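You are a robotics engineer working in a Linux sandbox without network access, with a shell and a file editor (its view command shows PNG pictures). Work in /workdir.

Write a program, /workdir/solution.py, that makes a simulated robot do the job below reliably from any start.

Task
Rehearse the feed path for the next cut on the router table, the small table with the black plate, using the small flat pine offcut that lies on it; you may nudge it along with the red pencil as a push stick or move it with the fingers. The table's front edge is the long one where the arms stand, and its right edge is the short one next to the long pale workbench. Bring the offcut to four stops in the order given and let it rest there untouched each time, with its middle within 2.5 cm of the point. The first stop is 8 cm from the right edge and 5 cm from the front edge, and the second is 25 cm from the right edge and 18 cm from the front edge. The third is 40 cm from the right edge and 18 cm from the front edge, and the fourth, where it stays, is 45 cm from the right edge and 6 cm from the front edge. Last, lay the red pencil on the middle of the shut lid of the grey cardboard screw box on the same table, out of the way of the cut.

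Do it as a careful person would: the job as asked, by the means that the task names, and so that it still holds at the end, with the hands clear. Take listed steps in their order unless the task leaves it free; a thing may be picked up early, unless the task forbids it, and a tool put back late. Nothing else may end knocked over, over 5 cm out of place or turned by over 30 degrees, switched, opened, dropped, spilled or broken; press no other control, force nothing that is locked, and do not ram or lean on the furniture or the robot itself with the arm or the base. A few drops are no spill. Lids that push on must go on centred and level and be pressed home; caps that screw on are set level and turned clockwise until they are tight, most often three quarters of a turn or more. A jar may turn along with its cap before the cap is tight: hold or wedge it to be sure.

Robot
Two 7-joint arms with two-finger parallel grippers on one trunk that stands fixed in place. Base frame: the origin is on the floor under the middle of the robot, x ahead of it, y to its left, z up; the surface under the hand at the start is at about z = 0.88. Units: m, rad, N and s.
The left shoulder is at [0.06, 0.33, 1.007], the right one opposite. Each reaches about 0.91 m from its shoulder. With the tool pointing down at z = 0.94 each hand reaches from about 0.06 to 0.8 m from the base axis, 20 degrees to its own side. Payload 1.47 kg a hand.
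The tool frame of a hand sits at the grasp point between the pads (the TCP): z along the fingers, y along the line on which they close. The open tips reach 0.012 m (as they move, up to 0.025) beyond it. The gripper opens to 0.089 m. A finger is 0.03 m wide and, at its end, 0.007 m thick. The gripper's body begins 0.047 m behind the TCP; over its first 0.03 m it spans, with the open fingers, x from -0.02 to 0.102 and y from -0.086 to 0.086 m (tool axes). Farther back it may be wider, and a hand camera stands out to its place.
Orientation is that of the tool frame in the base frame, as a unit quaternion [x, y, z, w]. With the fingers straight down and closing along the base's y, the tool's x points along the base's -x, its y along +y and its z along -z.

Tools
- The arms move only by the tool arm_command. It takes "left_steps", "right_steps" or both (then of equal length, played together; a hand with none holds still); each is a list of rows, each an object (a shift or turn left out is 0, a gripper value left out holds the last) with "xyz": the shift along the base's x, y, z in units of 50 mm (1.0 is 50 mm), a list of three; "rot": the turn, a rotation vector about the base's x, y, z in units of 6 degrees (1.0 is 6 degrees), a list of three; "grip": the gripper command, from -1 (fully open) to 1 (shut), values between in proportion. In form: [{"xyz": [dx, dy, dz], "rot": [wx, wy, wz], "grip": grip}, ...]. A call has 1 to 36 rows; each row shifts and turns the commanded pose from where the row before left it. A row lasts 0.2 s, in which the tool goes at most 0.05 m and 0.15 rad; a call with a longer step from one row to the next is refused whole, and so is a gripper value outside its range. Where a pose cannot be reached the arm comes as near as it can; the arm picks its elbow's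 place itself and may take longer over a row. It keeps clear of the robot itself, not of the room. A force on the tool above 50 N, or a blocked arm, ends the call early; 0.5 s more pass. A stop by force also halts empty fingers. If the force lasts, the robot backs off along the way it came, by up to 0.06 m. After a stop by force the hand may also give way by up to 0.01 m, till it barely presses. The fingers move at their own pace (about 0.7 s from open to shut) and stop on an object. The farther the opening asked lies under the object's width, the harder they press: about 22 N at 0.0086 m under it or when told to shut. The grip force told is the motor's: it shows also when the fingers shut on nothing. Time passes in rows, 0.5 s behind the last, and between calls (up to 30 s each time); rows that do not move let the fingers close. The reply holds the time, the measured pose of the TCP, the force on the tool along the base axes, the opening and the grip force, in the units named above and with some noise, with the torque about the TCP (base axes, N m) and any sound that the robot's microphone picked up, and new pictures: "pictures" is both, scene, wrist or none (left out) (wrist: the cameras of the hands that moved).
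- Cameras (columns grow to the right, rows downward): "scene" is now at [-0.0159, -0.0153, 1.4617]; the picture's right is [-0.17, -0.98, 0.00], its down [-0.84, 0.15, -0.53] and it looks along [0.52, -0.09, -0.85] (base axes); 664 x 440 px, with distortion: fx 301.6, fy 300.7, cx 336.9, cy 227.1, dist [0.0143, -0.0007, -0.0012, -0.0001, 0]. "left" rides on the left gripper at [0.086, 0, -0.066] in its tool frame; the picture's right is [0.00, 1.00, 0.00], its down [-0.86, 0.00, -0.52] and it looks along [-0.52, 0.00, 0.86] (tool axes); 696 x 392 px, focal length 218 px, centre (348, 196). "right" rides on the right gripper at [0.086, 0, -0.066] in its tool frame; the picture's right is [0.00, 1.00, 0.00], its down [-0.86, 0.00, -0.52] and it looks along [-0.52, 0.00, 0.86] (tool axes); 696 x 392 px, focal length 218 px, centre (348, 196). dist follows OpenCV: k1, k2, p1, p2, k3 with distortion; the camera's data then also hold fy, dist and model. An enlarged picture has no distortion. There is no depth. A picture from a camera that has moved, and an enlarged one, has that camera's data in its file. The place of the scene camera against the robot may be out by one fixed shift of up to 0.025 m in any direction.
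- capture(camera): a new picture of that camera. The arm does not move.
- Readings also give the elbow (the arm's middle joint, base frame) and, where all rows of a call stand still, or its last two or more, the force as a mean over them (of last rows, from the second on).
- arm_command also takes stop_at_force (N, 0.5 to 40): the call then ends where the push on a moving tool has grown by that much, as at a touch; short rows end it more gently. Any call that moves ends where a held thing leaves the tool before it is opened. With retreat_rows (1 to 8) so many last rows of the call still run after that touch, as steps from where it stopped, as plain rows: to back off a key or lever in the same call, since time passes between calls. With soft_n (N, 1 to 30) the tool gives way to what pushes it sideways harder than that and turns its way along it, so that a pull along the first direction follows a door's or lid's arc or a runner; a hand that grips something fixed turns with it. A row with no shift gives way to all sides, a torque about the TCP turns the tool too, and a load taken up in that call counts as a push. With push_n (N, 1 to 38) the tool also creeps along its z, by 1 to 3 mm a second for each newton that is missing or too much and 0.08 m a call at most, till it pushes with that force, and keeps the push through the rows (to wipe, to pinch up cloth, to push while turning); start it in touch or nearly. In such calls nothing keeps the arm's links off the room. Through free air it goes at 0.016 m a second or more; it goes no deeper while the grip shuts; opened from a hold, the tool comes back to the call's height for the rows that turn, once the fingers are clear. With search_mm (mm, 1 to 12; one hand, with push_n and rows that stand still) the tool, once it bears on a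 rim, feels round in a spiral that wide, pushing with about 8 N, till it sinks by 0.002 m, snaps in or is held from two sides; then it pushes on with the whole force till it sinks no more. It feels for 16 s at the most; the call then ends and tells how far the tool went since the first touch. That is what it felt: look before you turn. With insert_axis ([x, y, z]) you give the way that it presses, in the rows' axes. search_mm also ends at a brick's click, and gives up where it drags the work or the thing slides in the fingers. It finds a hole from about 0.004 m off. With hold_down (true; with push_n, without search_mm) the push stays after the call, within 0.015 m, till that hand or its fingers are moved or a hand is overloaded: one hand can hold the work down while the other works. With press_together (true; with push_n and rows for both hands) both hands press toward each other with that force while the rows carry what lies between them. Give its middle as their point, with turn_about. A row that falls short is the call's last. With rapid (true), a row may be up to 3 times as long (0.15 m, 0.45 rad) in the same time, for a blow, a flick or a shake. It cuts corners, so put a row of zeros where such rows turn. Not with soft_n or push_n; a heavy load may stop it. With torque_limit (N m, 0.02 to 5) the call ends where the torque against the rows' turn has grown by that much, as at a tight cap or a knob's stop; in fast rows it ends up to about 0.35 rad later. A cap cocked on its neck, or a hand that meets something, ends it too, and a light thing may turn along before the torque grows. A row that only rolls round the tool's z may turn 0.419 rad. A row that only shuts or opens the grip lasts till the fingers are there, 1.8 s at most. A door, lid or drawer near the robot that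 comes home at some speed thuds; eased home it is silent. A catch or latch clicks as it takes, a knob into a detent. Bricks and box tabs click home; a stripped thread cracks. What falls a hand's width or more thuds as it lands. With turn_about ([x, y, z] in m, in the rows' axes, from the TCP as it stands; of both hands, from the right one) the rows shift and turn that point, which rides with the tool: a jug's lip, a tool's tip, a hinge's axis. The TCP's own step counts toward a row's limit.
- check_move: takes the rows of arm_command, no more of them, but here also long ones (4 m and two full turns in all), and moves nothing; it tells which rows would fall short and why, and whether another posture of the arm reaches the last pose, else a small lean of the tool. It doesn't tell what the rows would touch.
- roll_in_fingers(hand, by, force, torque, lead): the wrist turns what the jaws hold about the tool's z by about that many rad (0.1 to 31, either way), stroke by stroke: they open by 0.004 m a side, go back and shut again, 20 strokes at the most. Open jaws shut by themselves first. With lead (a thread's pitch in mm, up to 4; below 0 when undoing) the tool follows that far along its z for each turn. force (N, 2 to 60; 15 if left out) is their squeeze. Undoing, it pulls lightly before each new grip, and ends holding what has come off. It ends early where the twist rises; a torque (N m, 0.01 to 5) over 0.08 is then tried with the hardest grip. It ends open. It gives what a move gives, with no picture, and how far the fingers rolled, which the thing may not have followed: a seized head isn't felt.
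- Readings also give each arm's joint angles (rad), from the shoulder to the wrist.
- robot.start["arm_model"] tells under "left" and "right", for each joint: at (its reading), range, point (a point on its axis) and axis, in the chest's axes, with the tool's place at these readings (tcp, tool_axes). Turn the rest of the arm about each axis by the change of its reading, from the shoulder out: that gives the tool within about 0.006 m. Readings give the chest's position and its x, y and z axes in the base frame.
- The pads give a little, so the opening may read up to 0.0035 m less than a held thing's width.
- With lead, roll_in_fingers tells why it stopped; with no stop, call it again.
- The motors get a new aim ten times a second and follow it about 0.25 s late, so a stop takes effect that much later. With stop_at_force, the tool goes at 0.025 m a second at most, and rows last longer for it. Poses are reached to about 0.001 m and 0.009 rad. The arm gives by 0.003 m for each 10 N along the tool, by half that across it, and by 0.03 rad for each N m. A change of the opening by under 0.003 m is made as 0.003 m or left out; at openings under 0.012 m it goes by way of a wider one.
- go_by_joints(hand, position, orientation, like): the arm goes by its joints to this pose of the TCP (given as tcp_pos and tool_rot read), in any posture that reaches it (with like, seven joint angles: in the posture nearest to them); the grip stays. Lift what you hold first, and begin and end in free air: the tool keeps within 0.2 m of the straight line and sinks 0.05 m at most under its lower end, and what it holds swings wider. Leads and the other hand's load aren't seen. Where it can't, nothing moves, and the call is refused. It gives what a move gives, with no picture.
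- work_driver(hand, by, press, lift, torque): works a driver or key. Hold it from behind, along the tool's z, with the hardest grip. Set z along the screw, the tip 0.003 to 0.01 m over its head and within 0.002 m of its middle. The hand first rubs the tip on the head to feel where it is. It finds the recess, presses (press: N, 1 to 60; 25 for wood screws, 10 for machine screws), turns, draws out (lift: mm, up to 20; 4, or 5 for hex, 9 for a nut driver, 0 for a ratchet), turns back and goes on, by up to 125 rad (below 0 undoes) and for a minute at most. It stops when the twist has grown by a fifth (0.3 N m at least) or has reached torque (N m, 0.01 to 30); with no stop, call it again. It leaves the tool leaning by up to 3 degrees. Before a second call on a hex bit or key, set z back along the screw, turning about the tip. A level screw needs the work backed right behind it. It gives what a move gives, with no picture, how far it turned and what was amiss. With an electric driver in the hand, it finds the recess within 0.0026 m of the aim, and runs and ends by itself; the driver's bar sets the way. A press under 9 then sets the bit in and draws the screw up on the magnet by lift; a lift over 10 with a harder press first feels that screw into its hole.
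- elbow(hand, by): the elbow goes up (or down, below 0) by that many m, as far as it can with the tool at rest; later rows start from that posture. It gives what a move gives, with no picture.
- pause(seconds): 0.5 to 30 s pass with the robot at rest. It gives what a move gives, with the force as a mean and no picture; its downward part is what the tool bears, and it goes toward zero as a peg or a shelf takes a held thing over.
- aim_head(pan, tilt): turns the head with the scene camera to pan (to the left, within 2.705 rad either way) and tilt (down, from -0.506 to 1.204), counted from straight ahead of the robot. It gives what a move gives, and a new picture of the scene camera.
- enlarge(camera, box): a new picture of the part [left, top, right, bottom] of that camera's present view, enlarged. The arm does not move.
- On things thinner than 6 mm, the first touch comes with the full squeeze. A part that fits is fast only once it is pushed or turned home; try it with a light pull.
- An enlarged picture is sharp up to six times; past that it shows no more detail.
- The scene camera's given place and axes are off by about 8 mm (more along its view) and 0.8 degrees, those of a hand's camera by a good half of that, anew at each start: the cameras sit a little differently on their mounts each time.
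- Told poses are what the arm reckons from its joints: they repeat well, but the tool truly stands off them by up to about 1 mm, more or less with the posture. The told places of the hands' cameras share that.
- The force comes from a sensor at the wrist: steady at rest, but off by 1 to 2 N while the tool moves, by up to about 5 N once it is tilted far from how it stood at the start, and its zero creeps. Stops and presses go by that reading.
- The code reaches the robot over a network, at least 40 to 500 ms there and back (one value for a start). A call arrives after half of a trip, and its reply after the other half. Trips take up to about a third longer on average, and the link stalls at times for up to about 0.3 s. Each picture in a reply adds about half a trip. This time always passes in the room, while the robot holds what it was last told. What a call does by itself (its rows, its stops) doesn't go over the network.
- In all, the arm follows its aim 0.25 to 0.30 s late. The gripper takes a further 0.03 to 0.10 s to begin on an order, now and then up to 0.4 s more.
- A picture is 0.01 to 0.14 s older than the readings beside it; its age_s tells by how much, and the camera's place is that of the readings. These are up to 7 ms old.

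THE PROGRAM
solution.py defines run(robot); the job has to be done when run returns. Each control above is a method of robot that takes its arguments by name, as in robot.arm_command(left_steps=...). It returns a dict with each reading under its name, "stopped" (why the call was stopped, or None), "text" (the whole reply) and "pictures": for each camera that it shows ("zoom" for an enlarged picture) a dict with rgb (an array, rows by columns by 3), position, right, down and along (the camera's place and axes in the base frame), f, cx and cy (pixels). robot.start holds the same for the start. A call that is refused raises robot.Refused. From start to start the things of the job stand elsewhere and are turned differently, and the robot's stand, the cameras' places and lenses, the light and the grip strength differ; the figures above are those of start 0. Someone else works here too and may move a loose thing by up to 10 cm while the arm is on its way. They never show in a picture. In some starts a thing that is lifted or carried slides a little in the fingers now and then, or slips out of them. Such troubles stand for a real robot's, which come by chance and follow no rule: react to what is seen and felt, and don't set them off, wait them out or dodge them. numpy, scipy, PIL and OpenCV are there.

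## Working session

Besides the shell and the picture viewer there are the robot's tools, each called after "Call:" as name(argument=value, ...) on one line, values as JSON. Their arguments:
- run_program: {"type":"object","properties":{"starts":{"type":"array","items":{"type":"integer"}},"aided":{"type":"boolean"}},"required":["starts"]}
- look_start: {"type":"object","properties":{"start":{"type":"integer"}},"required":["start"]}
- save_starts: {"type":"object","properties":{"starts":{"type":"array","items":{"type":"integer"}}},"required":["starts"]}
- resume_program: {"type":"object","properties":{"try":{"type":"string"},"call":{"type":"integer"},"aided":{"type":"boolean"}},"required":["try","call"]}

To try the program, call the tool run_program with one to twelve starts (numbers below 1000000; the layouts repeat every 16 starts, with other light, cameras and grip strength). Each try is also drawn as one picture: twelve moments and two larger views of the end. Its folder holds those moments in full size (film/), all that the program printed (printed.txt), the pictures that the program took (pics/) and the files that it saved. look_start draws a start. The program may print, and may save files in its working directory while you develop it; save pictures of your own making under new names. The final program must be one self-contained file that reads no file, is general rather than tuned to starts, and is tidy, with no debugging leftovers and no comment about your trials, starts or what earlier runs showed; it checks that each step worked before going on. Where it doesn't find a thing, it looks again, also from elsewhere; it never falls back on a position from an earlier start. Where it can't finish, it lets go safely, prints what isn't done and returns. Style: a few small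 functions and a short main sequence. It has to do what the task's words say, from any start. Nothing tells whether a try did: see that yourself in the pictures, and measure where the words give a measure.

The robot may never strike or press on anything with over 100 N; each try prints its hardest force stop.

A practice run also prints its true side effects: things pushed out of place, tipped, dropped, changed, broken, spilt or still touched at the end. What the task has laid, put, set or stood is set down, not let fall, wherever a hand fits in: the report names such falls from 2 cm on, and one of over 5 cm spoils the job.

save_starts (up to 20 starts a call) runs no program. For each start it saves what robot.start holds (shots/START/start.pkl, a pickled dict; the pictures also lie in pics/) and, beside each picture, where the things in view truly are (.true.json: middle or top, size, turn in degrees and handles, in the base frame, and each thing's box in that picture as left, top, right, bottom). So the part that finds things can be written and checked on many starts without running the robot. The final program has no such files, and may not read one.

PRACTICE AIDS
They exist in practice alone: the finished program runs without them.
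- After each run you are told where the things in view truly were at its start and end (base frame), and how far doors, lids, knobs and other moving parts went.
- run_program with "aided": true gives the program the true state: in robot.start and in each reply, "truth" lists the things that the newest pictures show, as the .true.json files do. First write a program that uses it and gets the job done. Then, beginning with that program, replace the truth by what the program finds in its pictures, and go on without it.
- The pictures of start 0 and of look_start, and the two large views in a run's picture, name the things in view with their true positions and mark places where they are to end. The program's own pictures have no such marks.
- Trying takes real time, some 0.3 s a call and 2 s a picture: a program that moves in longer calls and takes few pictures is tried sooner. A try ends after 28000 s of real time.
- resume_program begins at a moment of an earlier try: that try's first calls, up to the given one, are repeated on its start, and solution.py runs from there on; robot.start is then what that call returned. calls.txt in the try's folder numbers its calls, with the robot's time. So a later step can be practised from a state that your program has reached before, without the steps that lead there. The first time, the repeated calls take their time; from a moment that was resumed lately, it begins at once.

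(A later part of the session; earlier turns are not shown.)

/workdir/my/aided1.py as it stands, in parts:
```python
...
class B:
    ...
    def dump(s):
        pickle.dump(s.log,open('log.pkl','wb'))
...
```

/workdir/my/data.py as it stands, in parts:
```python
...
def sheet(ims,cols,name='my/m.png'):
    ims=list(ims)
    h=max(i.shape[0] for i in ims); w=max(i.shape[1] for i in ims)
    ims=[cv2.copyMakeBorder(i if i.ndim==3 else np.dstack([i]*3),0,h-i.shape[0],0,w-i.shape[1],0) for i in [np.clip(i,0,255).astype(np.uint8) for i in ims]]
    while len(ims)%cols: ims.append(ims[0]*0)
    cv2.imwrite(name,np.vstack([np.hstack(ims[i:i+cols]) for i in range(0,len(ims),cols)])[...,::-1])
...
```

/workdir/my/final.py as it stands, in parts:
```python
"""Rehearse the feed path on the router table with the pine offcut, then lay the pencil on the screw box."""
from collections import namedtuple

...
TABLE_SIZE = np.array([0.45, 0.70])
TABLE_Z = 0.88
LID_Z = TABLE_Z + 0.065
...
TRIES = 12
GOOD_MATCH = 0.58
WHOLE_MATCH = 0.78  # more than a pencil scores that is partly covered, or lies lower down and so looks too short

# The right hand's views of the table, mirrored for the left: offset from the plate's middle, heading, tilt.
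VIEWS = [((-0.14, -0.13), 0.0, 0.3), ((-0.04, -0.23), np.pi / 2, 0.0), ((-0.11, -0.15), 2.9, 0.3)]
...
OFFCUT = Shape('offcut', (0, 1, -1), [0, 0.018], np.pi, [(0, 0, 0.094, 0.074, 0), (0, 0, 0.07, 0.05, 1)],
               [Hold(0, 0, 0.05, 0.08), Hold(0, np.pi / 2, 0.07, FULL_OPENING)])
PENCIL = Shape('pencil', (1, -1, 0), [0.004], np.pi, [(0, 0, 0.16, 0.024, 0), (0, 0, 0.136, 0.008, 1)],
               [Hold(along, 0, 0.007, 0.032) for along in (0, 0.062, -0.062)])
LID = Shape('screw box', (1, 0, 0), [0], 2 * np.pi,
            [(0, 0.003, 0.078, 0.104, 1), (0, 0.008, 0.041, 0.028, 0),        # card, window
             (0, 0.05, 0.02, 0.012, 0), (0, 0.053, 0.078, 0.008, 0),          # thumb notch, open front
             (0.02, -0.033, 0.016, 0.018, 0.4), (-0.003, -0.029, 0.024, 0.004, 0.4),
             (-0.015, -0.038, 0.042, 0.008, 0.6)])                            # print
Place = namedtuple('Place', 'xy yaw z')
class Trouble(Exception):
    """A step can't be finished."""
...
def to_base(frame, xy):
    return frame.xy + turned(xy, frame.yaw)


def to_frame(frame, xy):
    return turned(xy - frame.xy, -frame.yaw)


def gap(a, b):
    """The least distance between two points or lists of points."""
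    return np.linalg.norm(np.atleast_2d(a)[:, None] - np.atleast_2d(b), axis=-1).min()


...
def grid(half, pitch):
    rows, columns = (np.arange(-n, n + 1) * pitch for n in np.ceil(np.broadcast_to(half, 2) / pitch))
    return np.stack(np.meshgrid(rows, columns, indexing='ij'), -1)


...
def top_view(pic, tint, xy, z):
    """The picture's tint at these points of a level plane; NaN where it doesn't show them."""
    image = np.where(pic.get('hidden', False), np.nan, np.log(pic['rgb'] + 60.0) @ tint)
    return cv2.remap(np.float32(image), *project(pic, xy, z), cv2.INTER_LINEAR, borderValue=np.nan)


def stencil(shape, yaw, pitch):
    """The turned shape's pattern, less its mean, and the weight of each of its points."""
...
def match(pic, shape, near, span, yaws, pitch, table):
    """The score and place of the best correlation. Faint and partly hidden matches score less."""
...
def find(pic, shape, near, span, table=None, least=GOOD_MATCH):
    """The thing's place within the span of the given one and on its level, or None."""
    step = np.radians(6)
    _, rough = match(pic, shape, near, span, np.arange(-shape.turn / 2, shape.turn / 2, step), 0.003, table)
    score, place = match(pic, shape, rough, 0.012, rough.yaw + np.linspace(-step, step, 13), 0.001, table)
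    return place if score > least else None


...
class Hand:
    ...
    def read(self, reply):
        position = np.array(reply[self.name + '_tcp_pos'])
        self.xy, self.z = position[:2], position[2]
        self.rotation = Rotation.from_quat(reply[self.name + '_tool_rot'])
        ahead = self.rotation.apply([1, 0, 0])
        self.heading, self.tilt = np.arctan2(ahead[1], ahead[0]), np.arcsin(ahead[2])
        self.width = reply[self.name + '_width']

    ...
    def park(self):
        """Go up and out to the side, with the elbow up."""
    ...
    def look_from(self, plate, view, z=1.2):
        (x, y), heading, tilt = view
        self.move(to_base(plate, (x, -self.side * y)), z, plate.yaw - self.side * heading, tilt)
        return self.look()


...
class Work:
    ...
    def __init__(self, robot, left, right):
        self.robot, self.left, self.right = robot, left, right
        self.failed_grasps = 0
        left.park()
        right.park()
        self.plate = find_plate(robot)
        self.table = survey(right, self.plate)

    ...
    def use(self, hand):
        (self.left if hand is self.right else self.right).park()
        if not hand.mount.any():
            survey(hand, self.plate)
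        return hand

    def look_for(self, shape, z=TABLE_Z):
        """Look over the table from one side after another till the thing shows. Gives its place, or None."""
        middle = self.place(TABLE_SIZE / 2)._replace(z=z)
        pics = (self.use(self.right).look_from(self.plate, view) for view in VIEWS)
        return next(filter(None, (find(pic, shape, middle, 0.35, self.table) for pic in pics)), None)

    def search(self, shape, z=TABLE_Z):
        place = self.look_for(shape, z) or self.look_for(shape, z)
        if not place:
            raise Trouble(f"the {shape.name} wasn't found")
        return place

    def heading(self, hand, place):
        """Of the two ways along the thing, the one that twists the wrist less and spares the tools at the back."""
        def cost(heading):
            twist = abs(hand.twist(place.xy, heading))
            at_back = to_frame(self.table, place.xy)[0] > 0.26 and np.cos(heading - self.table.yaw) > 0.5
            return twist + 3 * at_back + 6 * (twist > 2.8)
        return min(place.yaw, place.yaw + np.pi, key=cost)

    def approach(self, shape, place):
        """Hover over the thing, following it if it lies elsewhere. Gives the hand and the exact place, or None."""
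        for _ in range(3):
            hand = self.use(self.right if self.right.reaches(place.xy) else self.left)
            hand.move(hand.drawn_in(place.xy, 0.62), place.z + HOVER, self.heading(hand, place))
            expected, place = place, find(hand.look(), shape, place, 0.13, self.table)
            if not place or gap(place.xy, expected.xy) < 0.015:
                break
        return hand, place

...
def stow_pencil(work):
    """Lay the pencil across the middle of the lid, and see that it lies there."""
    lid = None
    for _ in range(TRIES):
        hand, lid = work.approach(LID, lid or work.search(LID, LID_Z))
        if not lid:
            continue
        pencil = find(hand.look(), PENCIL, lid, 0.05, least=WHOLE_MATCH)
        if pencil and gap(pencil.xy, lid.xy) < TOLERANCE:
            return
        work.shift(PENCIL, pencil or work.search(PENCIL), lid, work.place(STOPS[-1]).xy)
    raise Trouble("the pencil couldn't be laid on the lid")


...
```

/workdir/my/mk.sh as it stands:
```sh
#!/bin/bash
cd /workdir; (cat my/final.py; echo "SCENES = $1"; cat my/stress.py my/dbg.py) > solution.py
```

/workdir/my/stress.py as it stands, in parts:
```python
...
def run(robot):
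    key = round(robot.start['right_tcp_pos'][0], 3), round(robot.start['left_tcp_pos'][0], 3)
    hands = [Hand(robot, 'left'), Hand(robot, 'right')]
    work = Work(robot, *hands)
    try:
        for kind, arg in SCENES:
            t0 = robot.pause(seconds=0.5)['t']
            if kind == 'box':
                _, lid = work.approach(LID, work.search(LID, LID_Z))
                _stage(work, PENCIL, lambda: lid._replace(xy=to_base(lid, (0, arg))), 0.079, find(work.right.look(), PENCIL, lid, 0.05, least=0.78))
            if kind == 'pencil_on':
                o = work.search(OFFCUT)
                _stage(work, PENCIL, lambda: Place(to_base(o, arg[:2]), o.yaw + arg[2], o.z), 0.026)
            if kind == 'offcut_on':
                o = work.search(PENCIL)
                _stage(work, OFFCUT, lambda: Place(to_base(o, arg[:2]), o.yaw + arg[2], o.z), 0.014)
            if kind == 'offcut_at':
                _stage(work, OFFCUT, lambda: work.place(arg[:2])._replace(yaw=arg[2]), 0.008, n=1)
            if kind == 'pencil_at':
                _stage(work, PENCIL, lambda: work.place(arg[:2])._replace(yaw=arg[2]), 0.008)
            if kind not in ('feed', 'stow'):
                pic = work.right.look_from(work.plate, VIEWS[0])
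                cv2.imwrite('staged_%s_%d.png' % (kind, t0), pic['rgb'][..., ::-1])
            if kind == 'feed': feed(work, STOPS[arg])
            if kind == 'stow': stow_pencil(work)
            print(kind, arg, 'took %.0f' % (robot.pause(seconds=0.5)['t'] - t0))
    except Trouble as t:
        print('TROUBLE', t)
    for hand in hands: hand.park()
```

Call:
run_program(starts=[1008,1009,1010,1011,1012,1013,1014,1015])

```text
start 1008: the program ran to its end; ended at 257 s after 161 calls; force stops 0; side effects: none; picture: runs/017_start1008/film.png
truly, at the start (base frame, m): pine scrap middle [0.24, -0.205, 0.889], turned -83.0 degrees; router table front edge top [0.25, 0.0, 0.88], turned -90.0 degrees; black insert plate top [0.4, 0.0, 0.88], turned -90.0 degrees; router table top top [0.4, 0.0, 0.88], turned -90.0 degrees; pencil middle [0.341, -0.337, 0.884], turned -178.0 degrees; screw box lid middle [0.601, -0.289, 0.945], turned to -0.0 degrees (shut 0.0, open 150.0); front right middle plate screw middle [0.337, -0.047, 0.873], slid to -0.0 (shut 0.0, open 0.008); cream driver bit middle [0.557, 0.133, 0.909], turned to -0.0 degrees (shut 0.0, open 360.0); cream driver trigger middle [0.61, 0.185, 0.911], slid to -0.0 (shut 0.0, open 0.008); impact driver middle [0.633, 0.198, 0.915], turned -85.0 degrees; screw box middle [0.592, -0.288, 0.912], turned -96.0 degrees
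truly, at the end (base frame, m): pine scrap middle [0.267, 0.099, 0.889], turned -90.0 degrees; router table front edge top [0.25, 0.0, 0.88], turned -90.0 degrees; black insert plate top [0.4, 0.0, 0.88], turned -90.0 degrees; router table top top [0.4, 0.0, 0.88], turned -90.0 degrees; pencil middle [0.605, -0.285, 0.95], turned -96.0 degrees; screw box lid middle [0.601, -0.289, 0.945], turned to -0.0 degrees (shut 0.0, open 150.0); thick pine board middle [0.39, -0.66, 0.897], turned -87.0 degrees; five amp hour battery middle [0.616, 0.31, 0.917], turned -85.0 degrees; screw box middle [0.592, -0.288, 0.912], turned -96.0 degrees; grey rag middle [0.617, -0.617, 0.908], its own corners [[0.582, -0.555, 0.885], [0.681, -0.627, 0.887], [0.522, -0.73, 0.915], [0.654, -0.593, 0.944]], 20% lying open
truly, parts that move: screw box lid turns from 0 (shut) to 150 (open) degrees: -0 at the start, -0 to -0 on the way, -0 at the end; front right middle plate screw slides from 0 (shut) to 8 (open) mm: -0 at the start, -0 to -0 on the way, -0 at the end; cream driver bit turns from 0 (shut) to 360 (open) degrees: -0 at the start, -0 to -0 on the way, -0 at the end; cream driver trigger slides from 0 (shut) to 8 (open) mm: -0 at the start, -0 to -0 on the way, -0 at the end; front right corner plate screw slides from 0 (shut) to 8 (open) mm: -0 at the start, -0 to -0 on the way, -0 at the end; right side plate screw slides from 0 (shut) to 8 (open) mm: -0 at the start, -0 to -0 on the way, -0 at the end; back right corner plate screw slides from 0 (shut) to 8 (open) mm: -0 at the start, -0 to -0 on the way, -0 at the end; back right middle plate screw slides from 0 (shut) to 8 (open) mm: -0 at the start, -0 to -0 on the way, -0 at the end
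stop 1: 8.2 cm from the right edge, 5.1 cm from the front edge
stop 2: 25.1 cm from the right edge, 18.3 cm from the front edge
stop 3: 40.4 cm from the right edge, 18.3 cm from the front edge
stop 4: 45.3 cm from the right edge, 6.1 cm from the front edge

start 1009: the program ran to its end; ended at 256 s after 161 calls; force stops 0; side effects: none; picture: runs/017_start1009/film.png
truly, at the start (base frame, m): pine scrap middle [0.433, -0.013, 0.889], turned 84.0 degrees; router table front edge top [0.25, 0.05, 0.88], turned -90.0 degrees; black insert plate top [0.4, 0.05, 0.88], turned -90.0 degrees; router table top top [0.4, 0.05, 0.88], turned -90.0 degrees; pencil middle [0.296, -0.225, 0.884], turned -24.0 degrees; screw box lid middle [0.601, -0.239, 0.945], turned to -0.0 degrees (shut 0.0, open 150.0); front left middle plate screw middle [0.338, 0.099, 0.873], slid to -0.0 (shut 0.0, open 0.008); front right middle plate screw middle [0.337, 0.003, 0.873], slid to -0.0 (shut 0.0, open 0.008); front left corner plate screw middle [0.338, 0.195, 0.873], slid to -0.0 (shut 0.0, open 0.008); cream driver bit middle [0.557, 0.183, 0.909], turned to -0.0 degrees (shut 0.0, open 360.0); front right corner plate screw middle [0.337, -0.093, 0.873], slid to -0.0 (shut 0.0, open 0.008); cream driver trigger middle [0.61, 0.235, 0.911], slid to -0.0 (shut 0.0, open 0.008); impact driver middle [0.633, 0.248, 0.915], turned -85.0 degrees; screw box middle [0.592, -0.238, 0.912], turned -96.0 degrees; five amp hour battery middle [0.616, 0.36, 0.917], turned -85.0 degrees
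truly, at the end (base frame, m): pine scrap middle [0.266, 0.148, 0.889], turned 90.0 degrees; router table front edge top [0.25, 0.05, 0.88], turned -90.0 degrees; black insert plate top [0.4, 0.05, 0.88], turned -90.0 degrees; router table top top [0.4, 0.05, 0.88], turned -90.0 degrees; pencil middle [0.601, -0.243, 0.95], turned 83.0 degrees; screw box lid middle [0.601, -0.239, 0.945], turned to -0.0 degrees (shut 0.0, open 150.0); thick pine board middle [0.39, -0.61, 0.897], turned -87.0 degrees; five amp hour battery middle [0.616, 0.36, 0.917], turned -85.0 degrees; grey rag middle [0.617, -0.567, 0.908], its own corners [[0.582, -0.505, 0.885], [0.681, -0.577, 0.887], [0.522, -0.68, 0.915], [0.654, -0.543, 0.944]], 20% lying open; front left corner plate screw middle [0.338, 0.195, 0.873], slid to -0.0 (shut 0.0, open 0.008); screw box middle [0.592, -0.238, 0.912], turned -96.0 degrees; cream driver trigger middle [0.61, 0.235, 0.911], slid to -0.0 (shut 0.0, open 0.008); cream driver bit middle [0.557, 0.183, 0.909], turned to -0.0 degrees (shut 0.0, open 360.0); router speed dial middle [0.636, -0.71, 0.97], turned to 120.0 degrees (shut 0.0, open 240.0); impact driver middle [0.633, 0.248, 0.915], turned -85.0 degrees; trim router middle [0.637, -0.75, 1.024], turned 180.0 degrees
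truly, parts that move: screw box lid turns from 0 (shut) to 150 (open) degrees: -0 at the start, -0 to -0 on the way, -0 at the end; front left middle plate screw slides from 0 (shut) to 8 (open) mm: -0 at the start, -0 to -0 on the way, -0 at the end; front right middle plate screw slides from 0 (shut) to 8 (open) mm: -0 at the start, -0 to -0 on the way, -0 at the end; front left corner plate screw slides from 0 (shut) to 8 (open) mm: -0 at the start, -0 to -0 on the way, -0 at the end; cream driver bit turns from 0 (shut) to 360 (open) degrees: -0 at the start, -0 to -0 on the way, -0 at the end; front right corner plate screw slides from 0 (shut) to 8 (open) mm: -0 at the start, -0 to -0 on the way, -0 at the end; cream driver trigger slides from 0 (shut) to 8 (open) mm: -0 at the start, -0 to -0 on the way, -0 at the end; chamfer bit turns from 0 (shut) to 360 (open) degrees: -0 at the start, -0 to -0 on the way, -0 at the end
stop 1: 7.9 cm from the right edge, 5.0 cm from the front edge
stop 2: 25.0 cm from the right edge, 17.9 cm from the front edge
stop 3: 40.3 cm from the right edge, 18.1 cm from the front edge
stop 4: 45.2 cm from the right edge, 6.1 cm from the front edge

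start 1010: the program ran to its end; ended at 300 s after 180 calls; force stops 0; side effects: none; picture: runs/017_start1010/film.png
truly, at the start (base frame, m): pine scrap middle [0.554, 0.047, 0.889], turned 93.0 degrees; router table front edge top [0.25, 0.05, 0.88], turned -90.0 degrees; black insert plate top [0.4, 0.05, 0.88], turned -90.0 degrees; router table top top [0.4, 0.05, 0.88], turned -90.0 degrees; pencil middle [0.287, -0.154, 0.884], turned -49.0 degrees; screw box lid middle [0.601, -0.239, 0.945], turned to -0.0 degrees (shut 0.0, open 150.0); cream driver bit middle [0.557, 0.183, 0.909], turned to -0.0 degrees (shut 0.0, open 360.0); screw box middle [0.592, -0.238, 0.912], turned -96.0 degrees; cream driver trigger middle [0.61, 0.235, 0.911], slid to -0.0 (shut 0.0, open 0.008); impact driver middle [0.633, 0.248, 0.915], turned -85.0 degrees; five amp hour battery middle [0.616, 0.36, 0.917], turned -85.0 degrees
truly, at the end (base frame, m): pine scrap middle [0.264, 0.147, 0.889], turned 90.0 degrees; router table front edge top [0.25, 0.05, 0.88], turned -90.0 degrees; black insert plate top [0.4, 0.05, 0.88], turned -90.0 degrees; router table top top [0.4, 0.05, 0.88], turned -90.0 degrees; pencil middle [0.601, -0.244, 0.95], turned 84.0 degrees; screw box lid middle [0.601, -0.239, 0.945], turned to -0.0 degrees (shut 0.0, open 150.0); thick pine board middle [0.39, -0.61, 0.897], turned -87.0 degrees; five amp hour battery middle [0.616, 0.36, 0.917], turned -85.0 degrees; grey rag middle [0.617, -0.567, 0.908], its own corners [[0.582, -0.505, 0.885], [0.681, -0.577, 0.887], [0.522, -0.68, 0.915], [0.654, -0.543, 0.944]], 20% lying open; screw box middle [0.592, -0.238, 0.912], turned -96.0 degrees; cream driver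 trigger middle [0.61, 0.235, 0.911], slid to -0.0 (shut 0.0, open 0.008); cream driver bit middle [0.557, 0.183, 0.909], turned to -0.0 degrees (shut 0.0, open 360.0); router speed dial middle [0.636, -0.71, 0.97], turned to 120.0 degrees (shut 0.0, open 240.0); trim router middle [0.637, -0.75, 1.024], turned 180.0 degrees; impact driver middle [0.633, 0.248, 0.915], turned -85.0 degrees; router switch middle [0.599, -0.75, 0.964], slid to -0.0 (shut 0.0, open 0.009)
truly, parts that move: screw box lid turns from 0 (shut) to 150 (open) degrees: -0 at the start, -0 to -0 on the way, -0 at the end; cream driver bit turns from 0 (shut) to 360 (open) degrees: -0 at the start, -0 to -0 on the way, -0 at the end; cream driver trigger slides from 0 (shut) to 8 (open) mm: -0 at the start, -0 to -0 on the way, -0 at the end; router speed dial turns from 0 (shut) to 240 (open) degrees: 120 at the start, 120 to 120 on the way, 120 at the end; router switch slides from 0 (shut) to 9 (open) mm: -0 at the start, -0 to -0 on the way, -0 at the end; right side plate screw slides from 0 (shut) to 8 (open) mm: -0 at the start, -0 to -0 on the way, -0 at the end; front right corner plate screw slides from 0 (shut) to 8 (open) mm: -0 at the start, -0 to -0 on the way, -0 at the end; back right corner plate screw slides from 0 (shut) to 8 (open) mm: -0 at the start, -0 to -0 on the way, -0 at the end
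stop 1: 7.9 cm from the right edge, 5.1 cm from the front edge
stop 2: 24.9 cm from the right edge, 17.9 cm from the front edge
stop 3: 40.3 cm from the right edge, 17.9 cm from the front edge
stop 4: 45.1 cm from the right edge, 6.0 cm from the front edge

start 1011: the program ran to its end; ended at 290 s after 175 calls; force stops 0; side effects: none; picture: runs/017_start1011/film.png
truly, at the start (base frame, m): pine scrap middle [0.34, 0.102, 0.889], turned -180.0 degrees; router table front edge top [0.3, 0.05, 0.88], turned -90.0 degrees; black insert plate top [0.45, 0.05, 0.88], turned -90.0 degrees; router table top top [0.45, 0.05, 0.88], turned -90.0 degrees; pencil middle [0.287, -0.215, 0.884], turned 119.0 degrees; screw box lid middle [0.651, -0.239, 0.945], turned to -0.0 degrees (shut 0.0, open 150.0); front right corner plate screw middle [0.387, -0.093, 0.873], slid to -0.0 (shut 0.0, open 0.008); cream driver bit middle [0.607, 0.183, 0.909], turned to -0.0 degrees (shut 0.0, open 360.0); screw box middle [0.642, -0.238, 0.912], turned -96.0 degrees; cream driver trigger middle [0.66, 0.235, 0.911], slid to -0.0 (shut 0.0, open 0.008); cream driver direction switch middle [0.681, 0.224, 0.907], slid to -0.004 (shut -0.004, open 0.004); impact driver middle [0.683, 0.248, 0.915], turned -85.0 degrees; five amp hour battery middle [0.666, 0.36, 0.917], turned -85.0 degrees; thick pine board middle [0.44, -0.61, 0.897], turned -87.0 degrees
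truly, at the end (base frame, m): pine scrap middle [0.317, 0.148, 0.889], turned -90.0 degrees; router table front edge top [0.3, 0.05, 0.88], turned -90.0 degrees; black insert plate top [0.45, 0.05, 0.88], turned -90.0 degrees; router table top top [0.45, 0.05, 0.88], turned -90.0 degrees; pencil middle [0.527, -0.04, 0.884], turned -90.0 degrees; screw box lid middle [0.651, -0.239, 0.945], turned to -0.0 degrees (shut 0.0, open 150.0); thick pine board middle [0.44, -0.61, 0.897], turned -87.0 degrees; five amp hour battery middle [0.666, 0.36, 0.917], turned -85.0 degrees; grey rag middle [0.667, -0.567, 0.908], its own corners [[0.632, -0.505, 0.885], [0.731, -0.577, 0.887], [0.572, -0.68, 0.915], [0.704, -0.543, 0.944]], 20% lying open
truly, parts that move: screw box lid turns from 0 (shut) to 150 (open) degrees: -0 at the start, -0 to -0 on the way, -0 at the end; front right corner plate screw slides from 0 (shut) to 8 (open) mm: -0 at the start, -0 to -0 on the way, -0 at the end; cream driver bit turns from 0 (shut) to 360 (open) degrees: -0 at the start, -0 to -0 on the way, -0 at the end; cream driver trigger slides from 0 (shut) to 8 (open) mm: -0 at the start, -0 to -0 on the way, -0 at the end; cream driver direction switch slides from -4 (shut) to 4 (open) mm: -4 at the start, -4 to -4 on the way, -4 at the end; chamfer bit turns from 0 (shut) to 360 (open) degrees: -0 at the start, -0 to -0 on the way, -0 at the end; right side plate screw slides from 0 (shut) to 8 (open) mm: -0 at the start, -0 to -0 on the way, -0 at the end; front left middle plate screw slides from 0 (shut) to 8 (open) mm: -0 at the start, -0 to -0 on the way, -0 at the end
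stop 1: 7.8 cm from the right edge, 4.9 cm from the front edge
stop 2: 25.1 cm from the right edge, 18.4 cm from the front edge
stop 3: 40.2 cm from the right edge, 18.2 cm from the front edge
stop 4: 45.1 cm from the right edge, 6.2 cm from the front edge
Not done: pencil on the lid, last check of the offcut (the pencil couldn't be laid on the lid)

start 1012: the program ran to its end; ended at 267 s after 153 calls; force stops 0; side effects: none; picture: runs/017_start1012/film.png
truly, at the start (base frame, m): pine scrap middle [0.441, 0.026, 0.889], turned 95.0 degrees; router table front edge top [0.3, 0.05, 0.88], turned -90.0 degrees; black insert plate top [0.45, 0.05, 0.88], turned -90.0 degrees; router table top top [0.45, 0.05, 0.88], turned -90.0 degrees; pencil middle [0.439, -0.225, 0.884], turned -28.0 degrees; screw box lid middle [0.651, -0.239, 0.945], turned to -0.0 degrees (shut 0.0, open 150.0); cream driver bit middle [0.607, 0.183, 0.909], turned to -0.0 degrees (shut 0.0, open 360.0); screw box middle [0.642, -0.238, 0.912], turned -96.0 degrees; cream driver trigger middle [0.66, 0.235, 0.911], slid to -0.0 (shut 0.0, open 0.008); impact driver middle [0.683, 0.248, 0.915], turned -85.0 degrees
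truly, at the end (base frame, m): pine scrap middle [0.315, 0.149, 0.889], turned 90.0 degrees; router table front edge top [0.3, 0.05, 0.88], turned -90.0 degrees; black insert plate top [0.45, 0.05, 0.88], turned -90.0 degrees; router table top top [0.45, 0.05, 0.88], turned -90.0 degrees; pencil middle [0.649, -0.24, 0.95], turned 84.0 degrees; screw box lid middle [0.651, -0.239, 0.945], turned to -0.0 degrees (shut 0.0, open 150.0); thick pine board middle [0.44, -0.61, 0.897], turned -87.0 degrees; five amp hour battery middle [0.666, 0.36, 0.917], turned -85.0 degrees; grey rag middle [0.667, -0.567, 0.908], its own corners [[0.632, -0.505, 0.885], [0.731, -0.577, 0.887], [0.572, -0.68, 0.915], [0.704, -0.543, 0.944]], 20% lying open
truly, parts that move: screw box lid turns from 0 (shut) to 150 (open) degrees: -0 at the start, -0 to -0 on the way, -0 at the end; cream driver bit turns from 0 (shut) to 360 (open) degrees: -0 at the start, -0 to -0 on the way, -0 at the end; cream driver trigger slides from 0 (shut) to 8 (open) mm: -0 at the start, -0 to -0 on the way, -0 at the end; right side plate screw slides from 0 (shut) to 8 (open) mm: -0 at the start, -0 to -0 on the way, -0 at the end; front right middle plate screw slides from 0 (shut) to 8 (open) mm: -0 at the start, -0 to -0 on the way, -0 at the end; front left middle plate screw slides from 0 (shut) to 8 (open) mm: -0 at the start, -0 to -0 on the way, -0 at the end; back right middle plate screw slides from 0 (shut) to 8 (open) mm: -0 at the start, -0 to -0 on the way, -0 at the end; back left middle plate screw slides from 0 (shut) to 8 (open) mm: -0 at the start, -0 to -0 on the way, -0 at the end
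stop 1: 8.4 cm from the right edge, 4.9 cm from the front edge
stop 2: 25.2 cm from the right edge, 17.7 cm from the front edge
stop 3: 40.0 cm from the right edge, 17.8 cm from the front edge
stop 4: 45.2 cm from the right edge, 5.9 cm from the front edge

start 1013: the program ran to its end; ended at 235 s after 140 calls; force stops 0; side effects: none; picture: runs/017_start1013/film.png
truly, at the start (base frame, m): pine scrap middle [0.286, 0.028, 0.889], turned 97.0 degrees; router table front edge top [0.25, 0.05, 0.88], turned -90.0 degrees; black insert plate top [0.4, 0.05, 0.88], turned -90.0 degrees; router table top top [0.4, 0.05, 0.88], turned -90.0 degrees; pencil middle [0.427, -0.23, 0.884], turned 47.0 degrees; screw box lid middle [0.601, -0.239, 0.945], turned to -0.0 degrees (shut 0.0, open 150.0); front right middle plate screw middle [0.337, 0.003, 0.873], slid to -0.0 (shut 0.0, open 0.008); front left corner plate screw middle [0.338, 0.195, 0.873], slid to -0.0 (shut 0.0, open 0.008); cream driver bit middle [0.557, 0.183, 0.909], turned to -0.0 degrees (shut 0.0, open 360.0); screw box middle [0.592, -0.238, 0.912], turned -96.0 degrees; cream driver trigger middle [0.61, 0.235, 0.911], slid to -0.0 (shut 0.0, open 0.008); impact driver middle [0.633, 0.248, 0.915], turned -85.0 degrees; thick pine board middle [0.39, -0.61, 0.897], turned -87.0 degrees; five amp hour battery middle [0.616, 0.36, 0.917], turned -85.0 degrees; grey rag middle [0.617, -0.567, 0.908], its own corners [[0.582, -0.505, 0.885], [0.681, -0.577, 0.887], [0.522, -0.68, 0.915], [0.654, -0.543, 0.944]], 20% lying open
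truly, at the end (base frame, m): pine scrap middle [0.265, 0.15, 0.889], turned 90.0 degrees; router table front edge top [0.25, 0.05, 0.88], turned -90.0 degrees; black insert plate top [0.4, 0.05, 0.88], turned -90.0 degrees; router table top top [0.4, 0.05, 0.88], turned -90.0 degrees; pencil middle [0.602, -0.243, 0.95], turned 84.0 degrees; screw box lid middle [0.601, -0.239, 0.945], turned to -0.0 degrees (shut 0.0, open 150.0); thick pine board middle [0.39, -0.61, 0.897], turned -87.0 degrees; five amp hour battery middle [0.616, 0.36, 0.917], turned -85.0 degrees; grey rag middle [0.617, -0.567, 0.908], its own corners [[0.582, -0.505, 0.885], [0.681, -0.577, 0.887], [0.522, -0.68, 0.915], [0.654, -0.543, 0.944]], 20% lying open; front left corner plate screw middle [0.338, 0.195, 0.873], slid to -0.0 (shut 0.0, open 0.008); screw box middle [0.592, -0.238, 0.912], turned -96.0 degrees; cream driver trigger middle [0.61, 0.235, 0.911], slid to -0.0 (shut 0.0, open 0.008); cream driver bit middle [0.557, 0.183, 0.909], turned to -0.0 degrees (shut 0.0, open 360.0); router speed dial middle [0.636, -0.71, 0.97], turned to 120.0 degrees (shut 0.0, open 240.0); trim router middle [0.637, -0.75, 1.024], turned 180.0 degrees; impact driver middle [0.633, 0.248, 0.915], turned -85.0 degrees
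truly, parts that move: screw box lid turns from 0 (shut) to 150 (open) degrees: -0 at the start, -0 to -0 on the way, -0 at the end; front right middle plate screw slides from 0 (shut) to 8 (open) mm: -0 at the start, -0 to -0 on the way, -0 at the end; front left corner plate screw slides from 0 (shut) to 8 (open) mm: -0 at the start, -0 to -0 on the way, -0 at the end; cream driver bit turns from 0 (shut) to 360 (open) degrees: -0 at the start, -0 to -0 on the way, -0 at the end; cream driver trigger slides from 0 (shut) to 8 (open) mm: -0 at the start, -0 to -0 on the way, -0 at the end; router speed dial turns from 0 (shut) to 240 (open) degrees: 120 at the start, 120 to 120 on the way, 120 at the end; back right middle plate screw slides from 0 (shut) to 8 (open) mm: -0 at the start, -0 to -0 on the way, -0 at the end; front left middle plate screw slides from 0 (shut) to 8 (open) mm: -0 at the start, -0 to -0 on the way, -0 at the end
stop 1: 8.3 cm from the right edge, 5.0 cm from the front edge
stop 2: 25.1 cm from the right edge, 17.8 cm from the front edge
stop 3: 39.9 cm from the right edge, 17.7 cm from the front edge
stop 4: 45.1 cm from the right edge, 5.9 cm from the front edge

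start 1014: the program ran to its end; ended at 324 s after 174 calls; force stops 0; side effects: none; picture: runs/017_start1014/film.png
truly, at the start (base frame, m): pine scrap middle [0.536, 0.079, 0.889], turned -94.0 degrees; router table front edge top [0.25, 0.05, 0.88], turned -90.0 degrees; black insert plate top [0.4, 0.05, 0.88], turned -90.0 degrees; router table top top [0.4, 0.05, 0.88], turned -90.0 degrees; pencil middle [0.297, -0.265, 0.884], turned 153.0 degrees; screw box lid middle [0.601, -0.239, 0.945], turned to -0.0 degrees (shut 0.0, open 150.0); front left middle plate screw middle [0.338, 0.099, 0.873], slid to -0.0 (shut 0.0, open 0.008); front right middle plate screw middle [0.337, 0.003, 0.873], slid to -0.0 (shut 0.0, open 0.008); front left corner plate screw middle [0.338, 0.195, 0.873], slid to -0.0 (shut 0.0, open 0.008); cream driver bit middle [0.557, 0.183, 0.909], turned to -0.0 degrees (shut 0.0, open 360.0); front right corner plate screw middle [0.337, -0.093, 0.873], slid to -0.0 (shut 0.0, open 0.008); screw box middle [0.592, -0.238, 0.912], turned -96.0 degrees; cream driver trigger middle [0.61, 0.235, 0.911], slid to -0.0 (shut 0.0, open 0.008); impact driver middle [0.633, 0.248, 0.915], turned -85.0 degrees; thick pine board middle [0.39, -0.61, 0.897], turned -87.0 degrees; five amp hour battery middle [0.616, 0.36, 0.917], turned -85.0 degrees
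truly, at the end (base frame, m): pine scrap middle [0.265, 0.148, 0.889], turned -90.0 degrees; router table front edge top [0.25, 0.05, 0.88], turned -90.0 degrees; black insert plate top [0.4, 0.05, 0.88], turned -90.0 degrees; router table top top [0.4, 0.05, 0.88], turned -90.0 degrees; pencil middle [0.601, -0.232, 0.95], turned -96.0 degrees; screw box lid middle [0.601, -0.239, 0.945], turned to -0.0 degrees (shut 0.0, open 150.0); thick pine board middle [0.39, -0.61, 0.897], turned -87.0 degrees; five amp hour battery middle [0.616, 0.36, 0.917], turned -85.0 degrees; grey rag middle [0.617, -0.567, 0.908], its own corners [[0.582, -0.505, 0.885], [0.681, -0.577, 0.887], [0.522, -0.68, 0.915], [0.654, -0.543, 0.944]], 20% lying open; front left corner plate screw middle [0.338, 0.195, 0.873], slid to -0.0 (shut 0.0, open 0.008); screw box middle [0.592, -0.238, 0.912], turned -96.0 degrees; cream driver trigger middle [0.61, 0.235, 0.911], slid to -0.0 (shut 0.0, open 0.008); cream driver bit middle [0.557, 0.183, 0.909], turned to -0.0 degrees (shut 0.0, open 360.0); router speed dial middle [0.636, -0.71, 0.97], turned to 120.0 degrees (shut 0.0, open 240.0); trim router middle [0.637, -0.75, 1.024], turned 180.0 degrees; impact driver middle [0.633, 0.248, 0.915], turned -85.0 degrees
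truly, parts that move: screw box lid turns from 0 (shut) to 150 (open) degrees: -0 at the start, -0 to -0 on the way, -0 at the end; front left middle plate screw slides from 0 (shut) to 8 (open) mm: -0 at the start, -0 to -0 on the way, -0 at the end; front right middle plate screw slides from 0 (shut) to 8 (open) mm: -0 at the start, -0 to -0 on the way, -0 at the end; front left corner plate screw slides from 0 (shut) to 8 (open) mm: -0 at the start, -0 to -0 on the way, -0 at the end; cream driver bit turns from 0 (shut) to 360 (open) degrees: -0 at the start, -0 to -0 on the way, -0 at the end; front right corner plate screw slides from 0 (shut) to 8 (open) mm: -0 at the start, -0 to -0 on the way, -0 at the end; cream driver trigger slides from 0 (shut) to 8 (open) mm: -0 at the start, -0 to -0 on the way, -0 at the end; router speed dial turns from 0 (shut) to 240 (open) degrees: 120 at the start, 120 to 120 on the way, 120 at the end
stop 1: 8.1 cm from the right edge, 4.9 cm from the front edge
stop 2: 24.9 cm from the right edge, 18.0 cm from the front edge
stop 3: 39.8 cm from the right edge, 18.1 cm from the front edge
stop 4: 45.0 cm from the right edge, 5.9 cm from the front edge

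start 1015: the program ran to its end; ended at 230 s after 140 calls; force stops 0; side effects: none; picture: runs/017_start1015/film.png
truly, at the start (base frame, m): pine scrap middle [0.519, -0.074, 0.889], turned 96.0 degrees; router table front edge top [0.3, 0.05, 0.88], turned -90.0 degrees; black insert plate top [0.45, 0.05, 0.88], turned -90.0 degrees; router table top top [0.45, 0.05, 0.88], turned -90.0 degrees; pencil middle [0.4, -0.251, 0.884], turned -134.0 degrees; screw box lid middle [0.651, -0.239, 0.945], turned to -0.0 degrees (shut 0.0, open 150.0); cream driver bit middle [0.607, 0.183, 0.909], turned to -0.0 degrees (shut 0.0, open 360.0); cream driver trigger middle [0.66, 0.235, 0.911], slid to -0.0 (shut 0.0, open 0.008); screw box middle [0.642, -0.238, 0.912], turned -96.0 degrees; impact driver middle [0.683, 0.248, 0.915], turned -85.0 degrees
truly, at the end (base frame, m): pine scrap middle [0.316, 0.149, 0.889], turned 90.0 degrees; router table front edge top [0.3, 0.05, 0.88], turned -90.0 degrees; black insert plate top [0.45, 0.05, 0.88], turned -90.0 degrees; router table top top [0.45, 0.05, 0.88], turned -90.0 degrees; pencil middle [0.654, -0.236, 0.95], turned -97.0 degrees; screw box lid middle [0.651, -0.239, 0.945], turned to -0.0 degrees (shut 0.0, open 150.0); thick pine board middle [0.44, -0.61, 0.897], turned -87.0 degrees; five amp hour battery middle [0.666, 0.36, 0.917], turned -85.0 degrees; grey rag middle [0.667, -0.567, 0.908], its own corners [[0.632, -0.505, 0.885], [0.731, -0.577, 0.887], [0.572, -0.68, 0.915], [0.704, -0.543, 0.944]], 20% lying open
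truly, parts that move: screw box lid turns from 0 (shut) to 150 (open) degrees: -0 at the start, -0 to -0 on the way, -0 at the end; cream driver bit turns from 0 (shut) to 360 (open) degrees: -0 at the start, -0 to -0 on the way, -0 at the end; cream driver trigger slides from 0 (shut) to 8 (open) mm: -0 at the start, -0 to -0 on the way, -0 at the end; chamfer bit turns from 0 (shut) to 360 (open) degrees: -0 at the start, -0 to -0 on the way, -0 at the end; back right corner plate screw slides from 0 (shut) to 8 (open) mm: -0 at the start, -0 to -0 on the way, -0 at the end; back right middle plate screw slides from 0 (shut) to 8 (open) mm: -0 at the start, -0 to -0 on the way, -0 at the end; front right corner plate screw slides from 0 (shut) to 8 (open) mm: -0 at the start, -0 to -0 on the way, -0 at the end; front right middle plate screw slides from 0 (shut) to 8 (open) mm: -0 at the start, -0 to -0 on the way, -0 at the end
stop 1: 8.0 cm from the right edge, 4.9 cm from the front edge
stop 2: 25.0 cm from the right edge, 17.9 cm from the front edge
stop 3: 40.2 cm from the right edge, 17.9 cm from the front edge
stop 4: 45.2 cm from the right edge, 6.1 cm from the front edge
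```

```bash
cd /workdir; ls runs/017_start1011/pics | tail -12; tail -n 52 runs/017_start1011/calls.txt | cut -c1-110 | head -24
```

```text
196_right.json
196_right.png
198_right.json
198_right.png
200_right.json
200_right.png
203_right.json
203_right.png
205_right.json
205_right.png
207_right.json
207_right.png
124 196.8 s arm_command
125 196.8 s capture
126 200.3 s pause
127 201.1 s arm_command
128 201.2 s capture
129 205.9 s arm_command
130 206.0 s capture
131 208.7 s arm_command
132 208.8 s capture
133 212.6 s arm_command
134 212.7 s capture
135 216.1 s arm_command
136 216.1 s capture
137 220.9 s arm_command
138 221.0 s capture
139 223.6 s arm_command
140 223.6 s capture
141 227.6 s arm_command
142 227.7 s capture
143 230.3 s arm_command
144 230.3 s capture
145 234.0 s arm_command
146 234.1 s capture
147 237.5 s arm_command
```

```bash
cd /workdir && ls runs/017_start1011/pics | grep png | tr '\n' ' ' | tail -c 500; echo; cat runs/017_start1011/pics/207_right.json; python3 - <<'E'
import sys,glob,json; sys.path.insert(0,'my')
from final import *
from data import sheet
fs=sorted(glob.glob('runs/017_start1011/pics/*_right.png'))[-24:]
ims=[]
for f in fs[:4]:
    ims.append(cv2.imread(f)[...,::-1].copy())
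sheet(ims,2)
E
```

```text
right.png 096_right.png 100_right.png 102_right.png 105_right.png 109_right.png 124_right.png 128_right.png 130_right.png 132_right.png 137_right.png 152_right.png 155_right.png 157_right.png 160_right.png 162_right.png 164_right.png 167_right.png 169_right.png 171_right.png 173_right.png 176_right.png 178_right.png 180_right.png 182_right.png 185_right.png 187_right.png 189_right.png 191_right.png 194_right.png 196_right.png 198_right.png 200_right.png 203_right.png 205_right.png 207_right.png 
{"position": [0.4714, -0.2989, 1.1215], "right": [-0.0021, -1.0, -0.0014], "down": [-0.8582, 0.0011, 0.5133], "along": [-0.5133, 0.0023, -0.8582], "f": 217.8, "cx": 348.0, "cy": 196.0, "age_s": 0.093}
```

View /workdir/my/m.png

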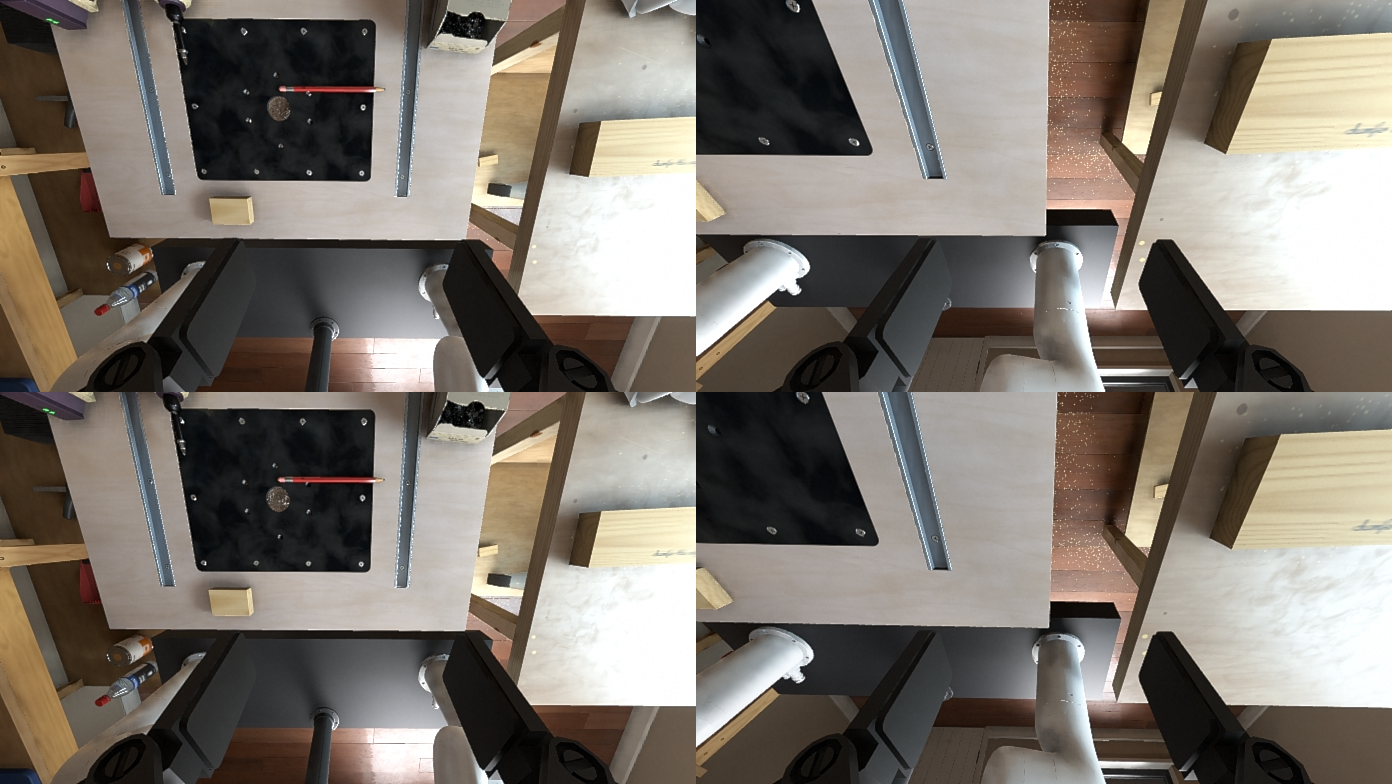

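```bash
cd /workdir && cat > my/false.py <<'E'
"""best true and best false score of each shape over logged pictures"""
import sys,glob,pickle,hashlib; sys.path.insert(0,'my')
import numpy as np, final
from final import *
from multiprocessing import Pool
NAMES={'offcut':'pine scrap','pencil':'pencil','screw box':'screw box lid'}
def scoremap(pic,shape,near,span,table):
    pitch=.003
    xy=near.xy+grid(span+np.hypot(*shape.patches[0][2:4])/2,pitch)
    view=np.min([top_view(pic,shape.tint,xy,near.z+h) for h in shape.heights],0)
    seen=~np.isnan(view); on=(abs(to_frame(table,xy)-TABLE_SIZE/2)<TABLE_SIZE/2-0.003).all(-1)
    if near.z==table.z: seen&=on
    view,seen=np.where(seen,view,0),np.float32(seen)
    best=np.full(view.shape,-1.); by=np.zeros(view.shape)
    for yaw in np.arange(-shape.turn/2,shape.turn/2,np.radians(6)):
        pattern,weight=stencil(shape,yaw,pitch)
        n,v,vv,p,vp=(cv2.filter2D(i,-1,weight*k) for i,k in [(seen,1),(view,1),(view**2,1),(seen,pattern),(view,pattern)])
        mean=v/np.maximum(n,1e-3); sc=(vp-mean*p)/np.sqrt((np.maximum(vv-mean*v,0)+.04**2)*(weight*pattern**2).sum())
        by=np.where(sc>best,yaw,by); best=np.maximum(best,sc)
    return xy,best,by,on
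def fine(pic,shape,xy,sc,by,mask,z,table):
    i=np.unravel_index(np.where(mask,sc,-1).argmax(),sc.shape); st=np.radians(6)
    s,p=match(pic,shape,Place(xy[i],0,z),0.012,by[i]+np.linspace(-st,st,13),.001,table)
    return float(s),p
def job(d):
    cv2.setNumThreads(1)
    L=pickle.load(open(d+'/finds.pkl','rb')); out=[]; done=set()
    for i,(name,pic,tr,f) in enumerate(L):
        if not f['table'] or pic['position'][2]<1.04 or name=='pencil': continue
        kind=('hover' if pic['position'][2]<1.2 else 'view%d'%(abs(pic['right'][1])<.7))+name[:3]
        if (kind,i>len(L)-6) in done: continue
        done.add((kind,i>len(L)-6)); T=Place(*f['table'])
        for sh in (OFFCUT,PENCIL,LID):
            t=tr.get(NAMES[sh.name])
            if not t: continue
            z=LID_Z if sh is LID else TABLE_Z
            xy,sc,by,on=scoremap(pic,sh,Place(to_base(T,TABLE_SIZE/2),0,z),.35,T)
            dist=np.linalg.norm(xy-t['centre'][:2],axis=-1)
            far=dist>(.16 if sh is PENCIL else .06)
            a,pa=fine(pic,sh,xy,sc,by,far,z,T); b,pb=fine(pic,sh,xy,sc,by,far&on,z,T); c,_=fine(pic,sh,xy,sc,by,dist<.015,z,T)
            out.append((sh.name,kind,d,i,a,b,c,np.round(to_frame(T,pb.xy),2)))
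    return out
if __name__=='__main__':
    with Pool(4) as P: R=sum(P.map(job,sorted(glob.glob('runs/00[89]*'))),[])
    pickle.dump(R,open('my/false.pkl','wb'))
    for n in NAMES:
        for k in sorted({r[1] for r in R}):
            S=[r for r in R if r[0]==n and r[1]==k]
            if S:
                w=max(S,key=lambda r:r[5])
                print('%-10s %-9s n=%2d false any %.2f | on table %.2f at %s %s %d| true min %.2f med %.2f'%(n,k,len(S),max(r[4] for r in S),w[5],w[7],w[2][5:],w[3],min(r[6] for r in S),np.median([r[6] for r in S])))
E
nproc; time python3 my/false.py
```

```text
2
offcut     hoveroff  n=16 false any 0.46 | on table 0.46 at [0.43 0.49] 009_start26 12| true min 0.79 med 0.85
offcut     hoverscr  n=32 false any 0.49 | on table 0.49 at [0.4  0.17] 008_start22 28| true min 0.00 med 0.00
offcut     view0off  n=32 false any 0.44 | on table 0.44 at [0.31 0.52] 009_start25 39| true min 0.68 med 0.81
offcut     view0scr  n=16 false any 0.44 | on table 0.44 at [0.34 0.53] 008_start16 30| true min 0.70 med 0.82
offcut     view1scr  n=13 false any 0.42 | on table 0.42 at [0.39 0.17] 008_start22 27| true min 0.00 med 0.00
pencil     hoveroff  n=16 false any 0.47 | on table 0.47 at [0.22 0.38] 008_start22 8| true min 0.00 med 0.68
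pencil     hoverscr  n=32 false any 0.38 | on table 0.38 at [0.38 0.11] 009_start24 31| true min 0.02 med 0.80
pencil     view0off  n=32 false any 0.41 | on table 0.41 at [0.37 0.42] 009_start29 39| true min 0.07 med 0.49
pencil     view0scr  n=16 false any 0.42 | on table 0.42 at [0.37 0.42] 009_start29 30| true min 0.82 med 0.88
pencil     view1scr  n=13 false any 0.32 | on table 0.32 at [0.38 0.11] 008_start22 27| true min 0.64 med 0.75
screw box  hoveroff  n=16 false any 0.60 | on table 0.60 at [0.37 0.44] 009_start44 13| true min 0.00 med 0.00
screw box  hoverscr  n=32 false any 0.57 | on table 0.57 at [0.15 0.03] 009_start29 37| true min 0.65 med 0.77
screw box  view0off  n=32 false any 0.64 | on table 0.58 at [0.12 0.09] 009_start30 2| true min 0.00 med 0.42
screw box  view0scr  n=16 false any 0.63 | on table 0.55 at [0.33 0.08] 009_start24 30| true min 0.00 med 0.42
screw box  view1scr  n=13 false any 0.59 | on table 0.55 at [0.33 0.08] 009_start25 31| true min 0.88 med 0.89
real	4m49.288s
user	9m26.155s
sys	0m5.540s
```

```bash
cd /workdir && cp my/final.py my/final_v3.py && python3 - <<'E'
s=open('my/final.py').read()
def rep(a,b):
    global s
    assert s.count(a)==1,a
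    s=s.replace(a,b)
def block(start,end,new):
    global s
    a=s.index(start); b=s.index(end,a); s=s[:a]+new+s[b:]
rep("GOOD_MATCH = 0.58\nWHOLE_MATCH = 0.78  # more than a pencil scores that is partly covered, or lies lower down and so looks too short\n",
    "GOOD_MATCH, WHOLE_MATCH = 0.58, 0.78      # the latter needs a thing that is uncovered and on the level expected\n")
rep("        self.failed_grasps = 0\n        left.park()","        self.views = deque(VIEWS)\n        self.failed_grasps = 0\n        left.park()")
rep("from collections import namedtuple","from collections import deque, namedtuple")
block("    def look_for(self","    def heading(self",'''    def look_for(self, shape, z=TABLE_Z, least=GOOD_MATCH):
        """Look over the table from one side after another till the thing shows. Gives its place, or None."""
        middle = self.place(TABLE_SIZE / 2)._replace(z=z)
        pics = (self.use(self.right).look_from(self.plate, view) for view in self.views)
        return next(filter(None, (find(pic, shape, middle, 0.35, self.table, least) for pic in pics)), None)

    def search(self, shape, **how):
        place = self.look_for(shape, **how) or self.look_for(shape, **how)
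        if not place:
            raise Trouble(f"the {shape.name} wasn't found")
        return place

''')
rep('''            if not place or gap(place.xy, expected.xy) < 0.015:
                break
''','''            if not place:
                self.views.rotate(-1)  # the next search begins from another side
            if not place or gap(place.xy, expected.xy) < 0.015:
                break
''')
rep("work.search(LID, LID_Z))","work.search(LID, z=LID_Z, least=WHOLE_MATCH))")
open('my/final.py','w').write(s)
s=open('my/stress.py').read()
rep("work.search(LID, LID_Z)","work.search(LID, z=LID_Z, least=WHOLE_MATCH)")
rep("            if kind == 'feed':","            if kind == 'rot': work.views.rotate(-1)\n            if kind == 'feed':")
rep("('feed', 'stow')","('feed', 'stow', 'rot')")
open('my/stress.py','w').write(s)
E
my/mk.sh "[('rot',0),('feed',0),('feed',1),('feed',2),('feed',3),('rot',0),('feed',0),('feed',1),('feed',2),('feed',3),('stow',0),('feed',3)]"
```

```text
(no output)
```

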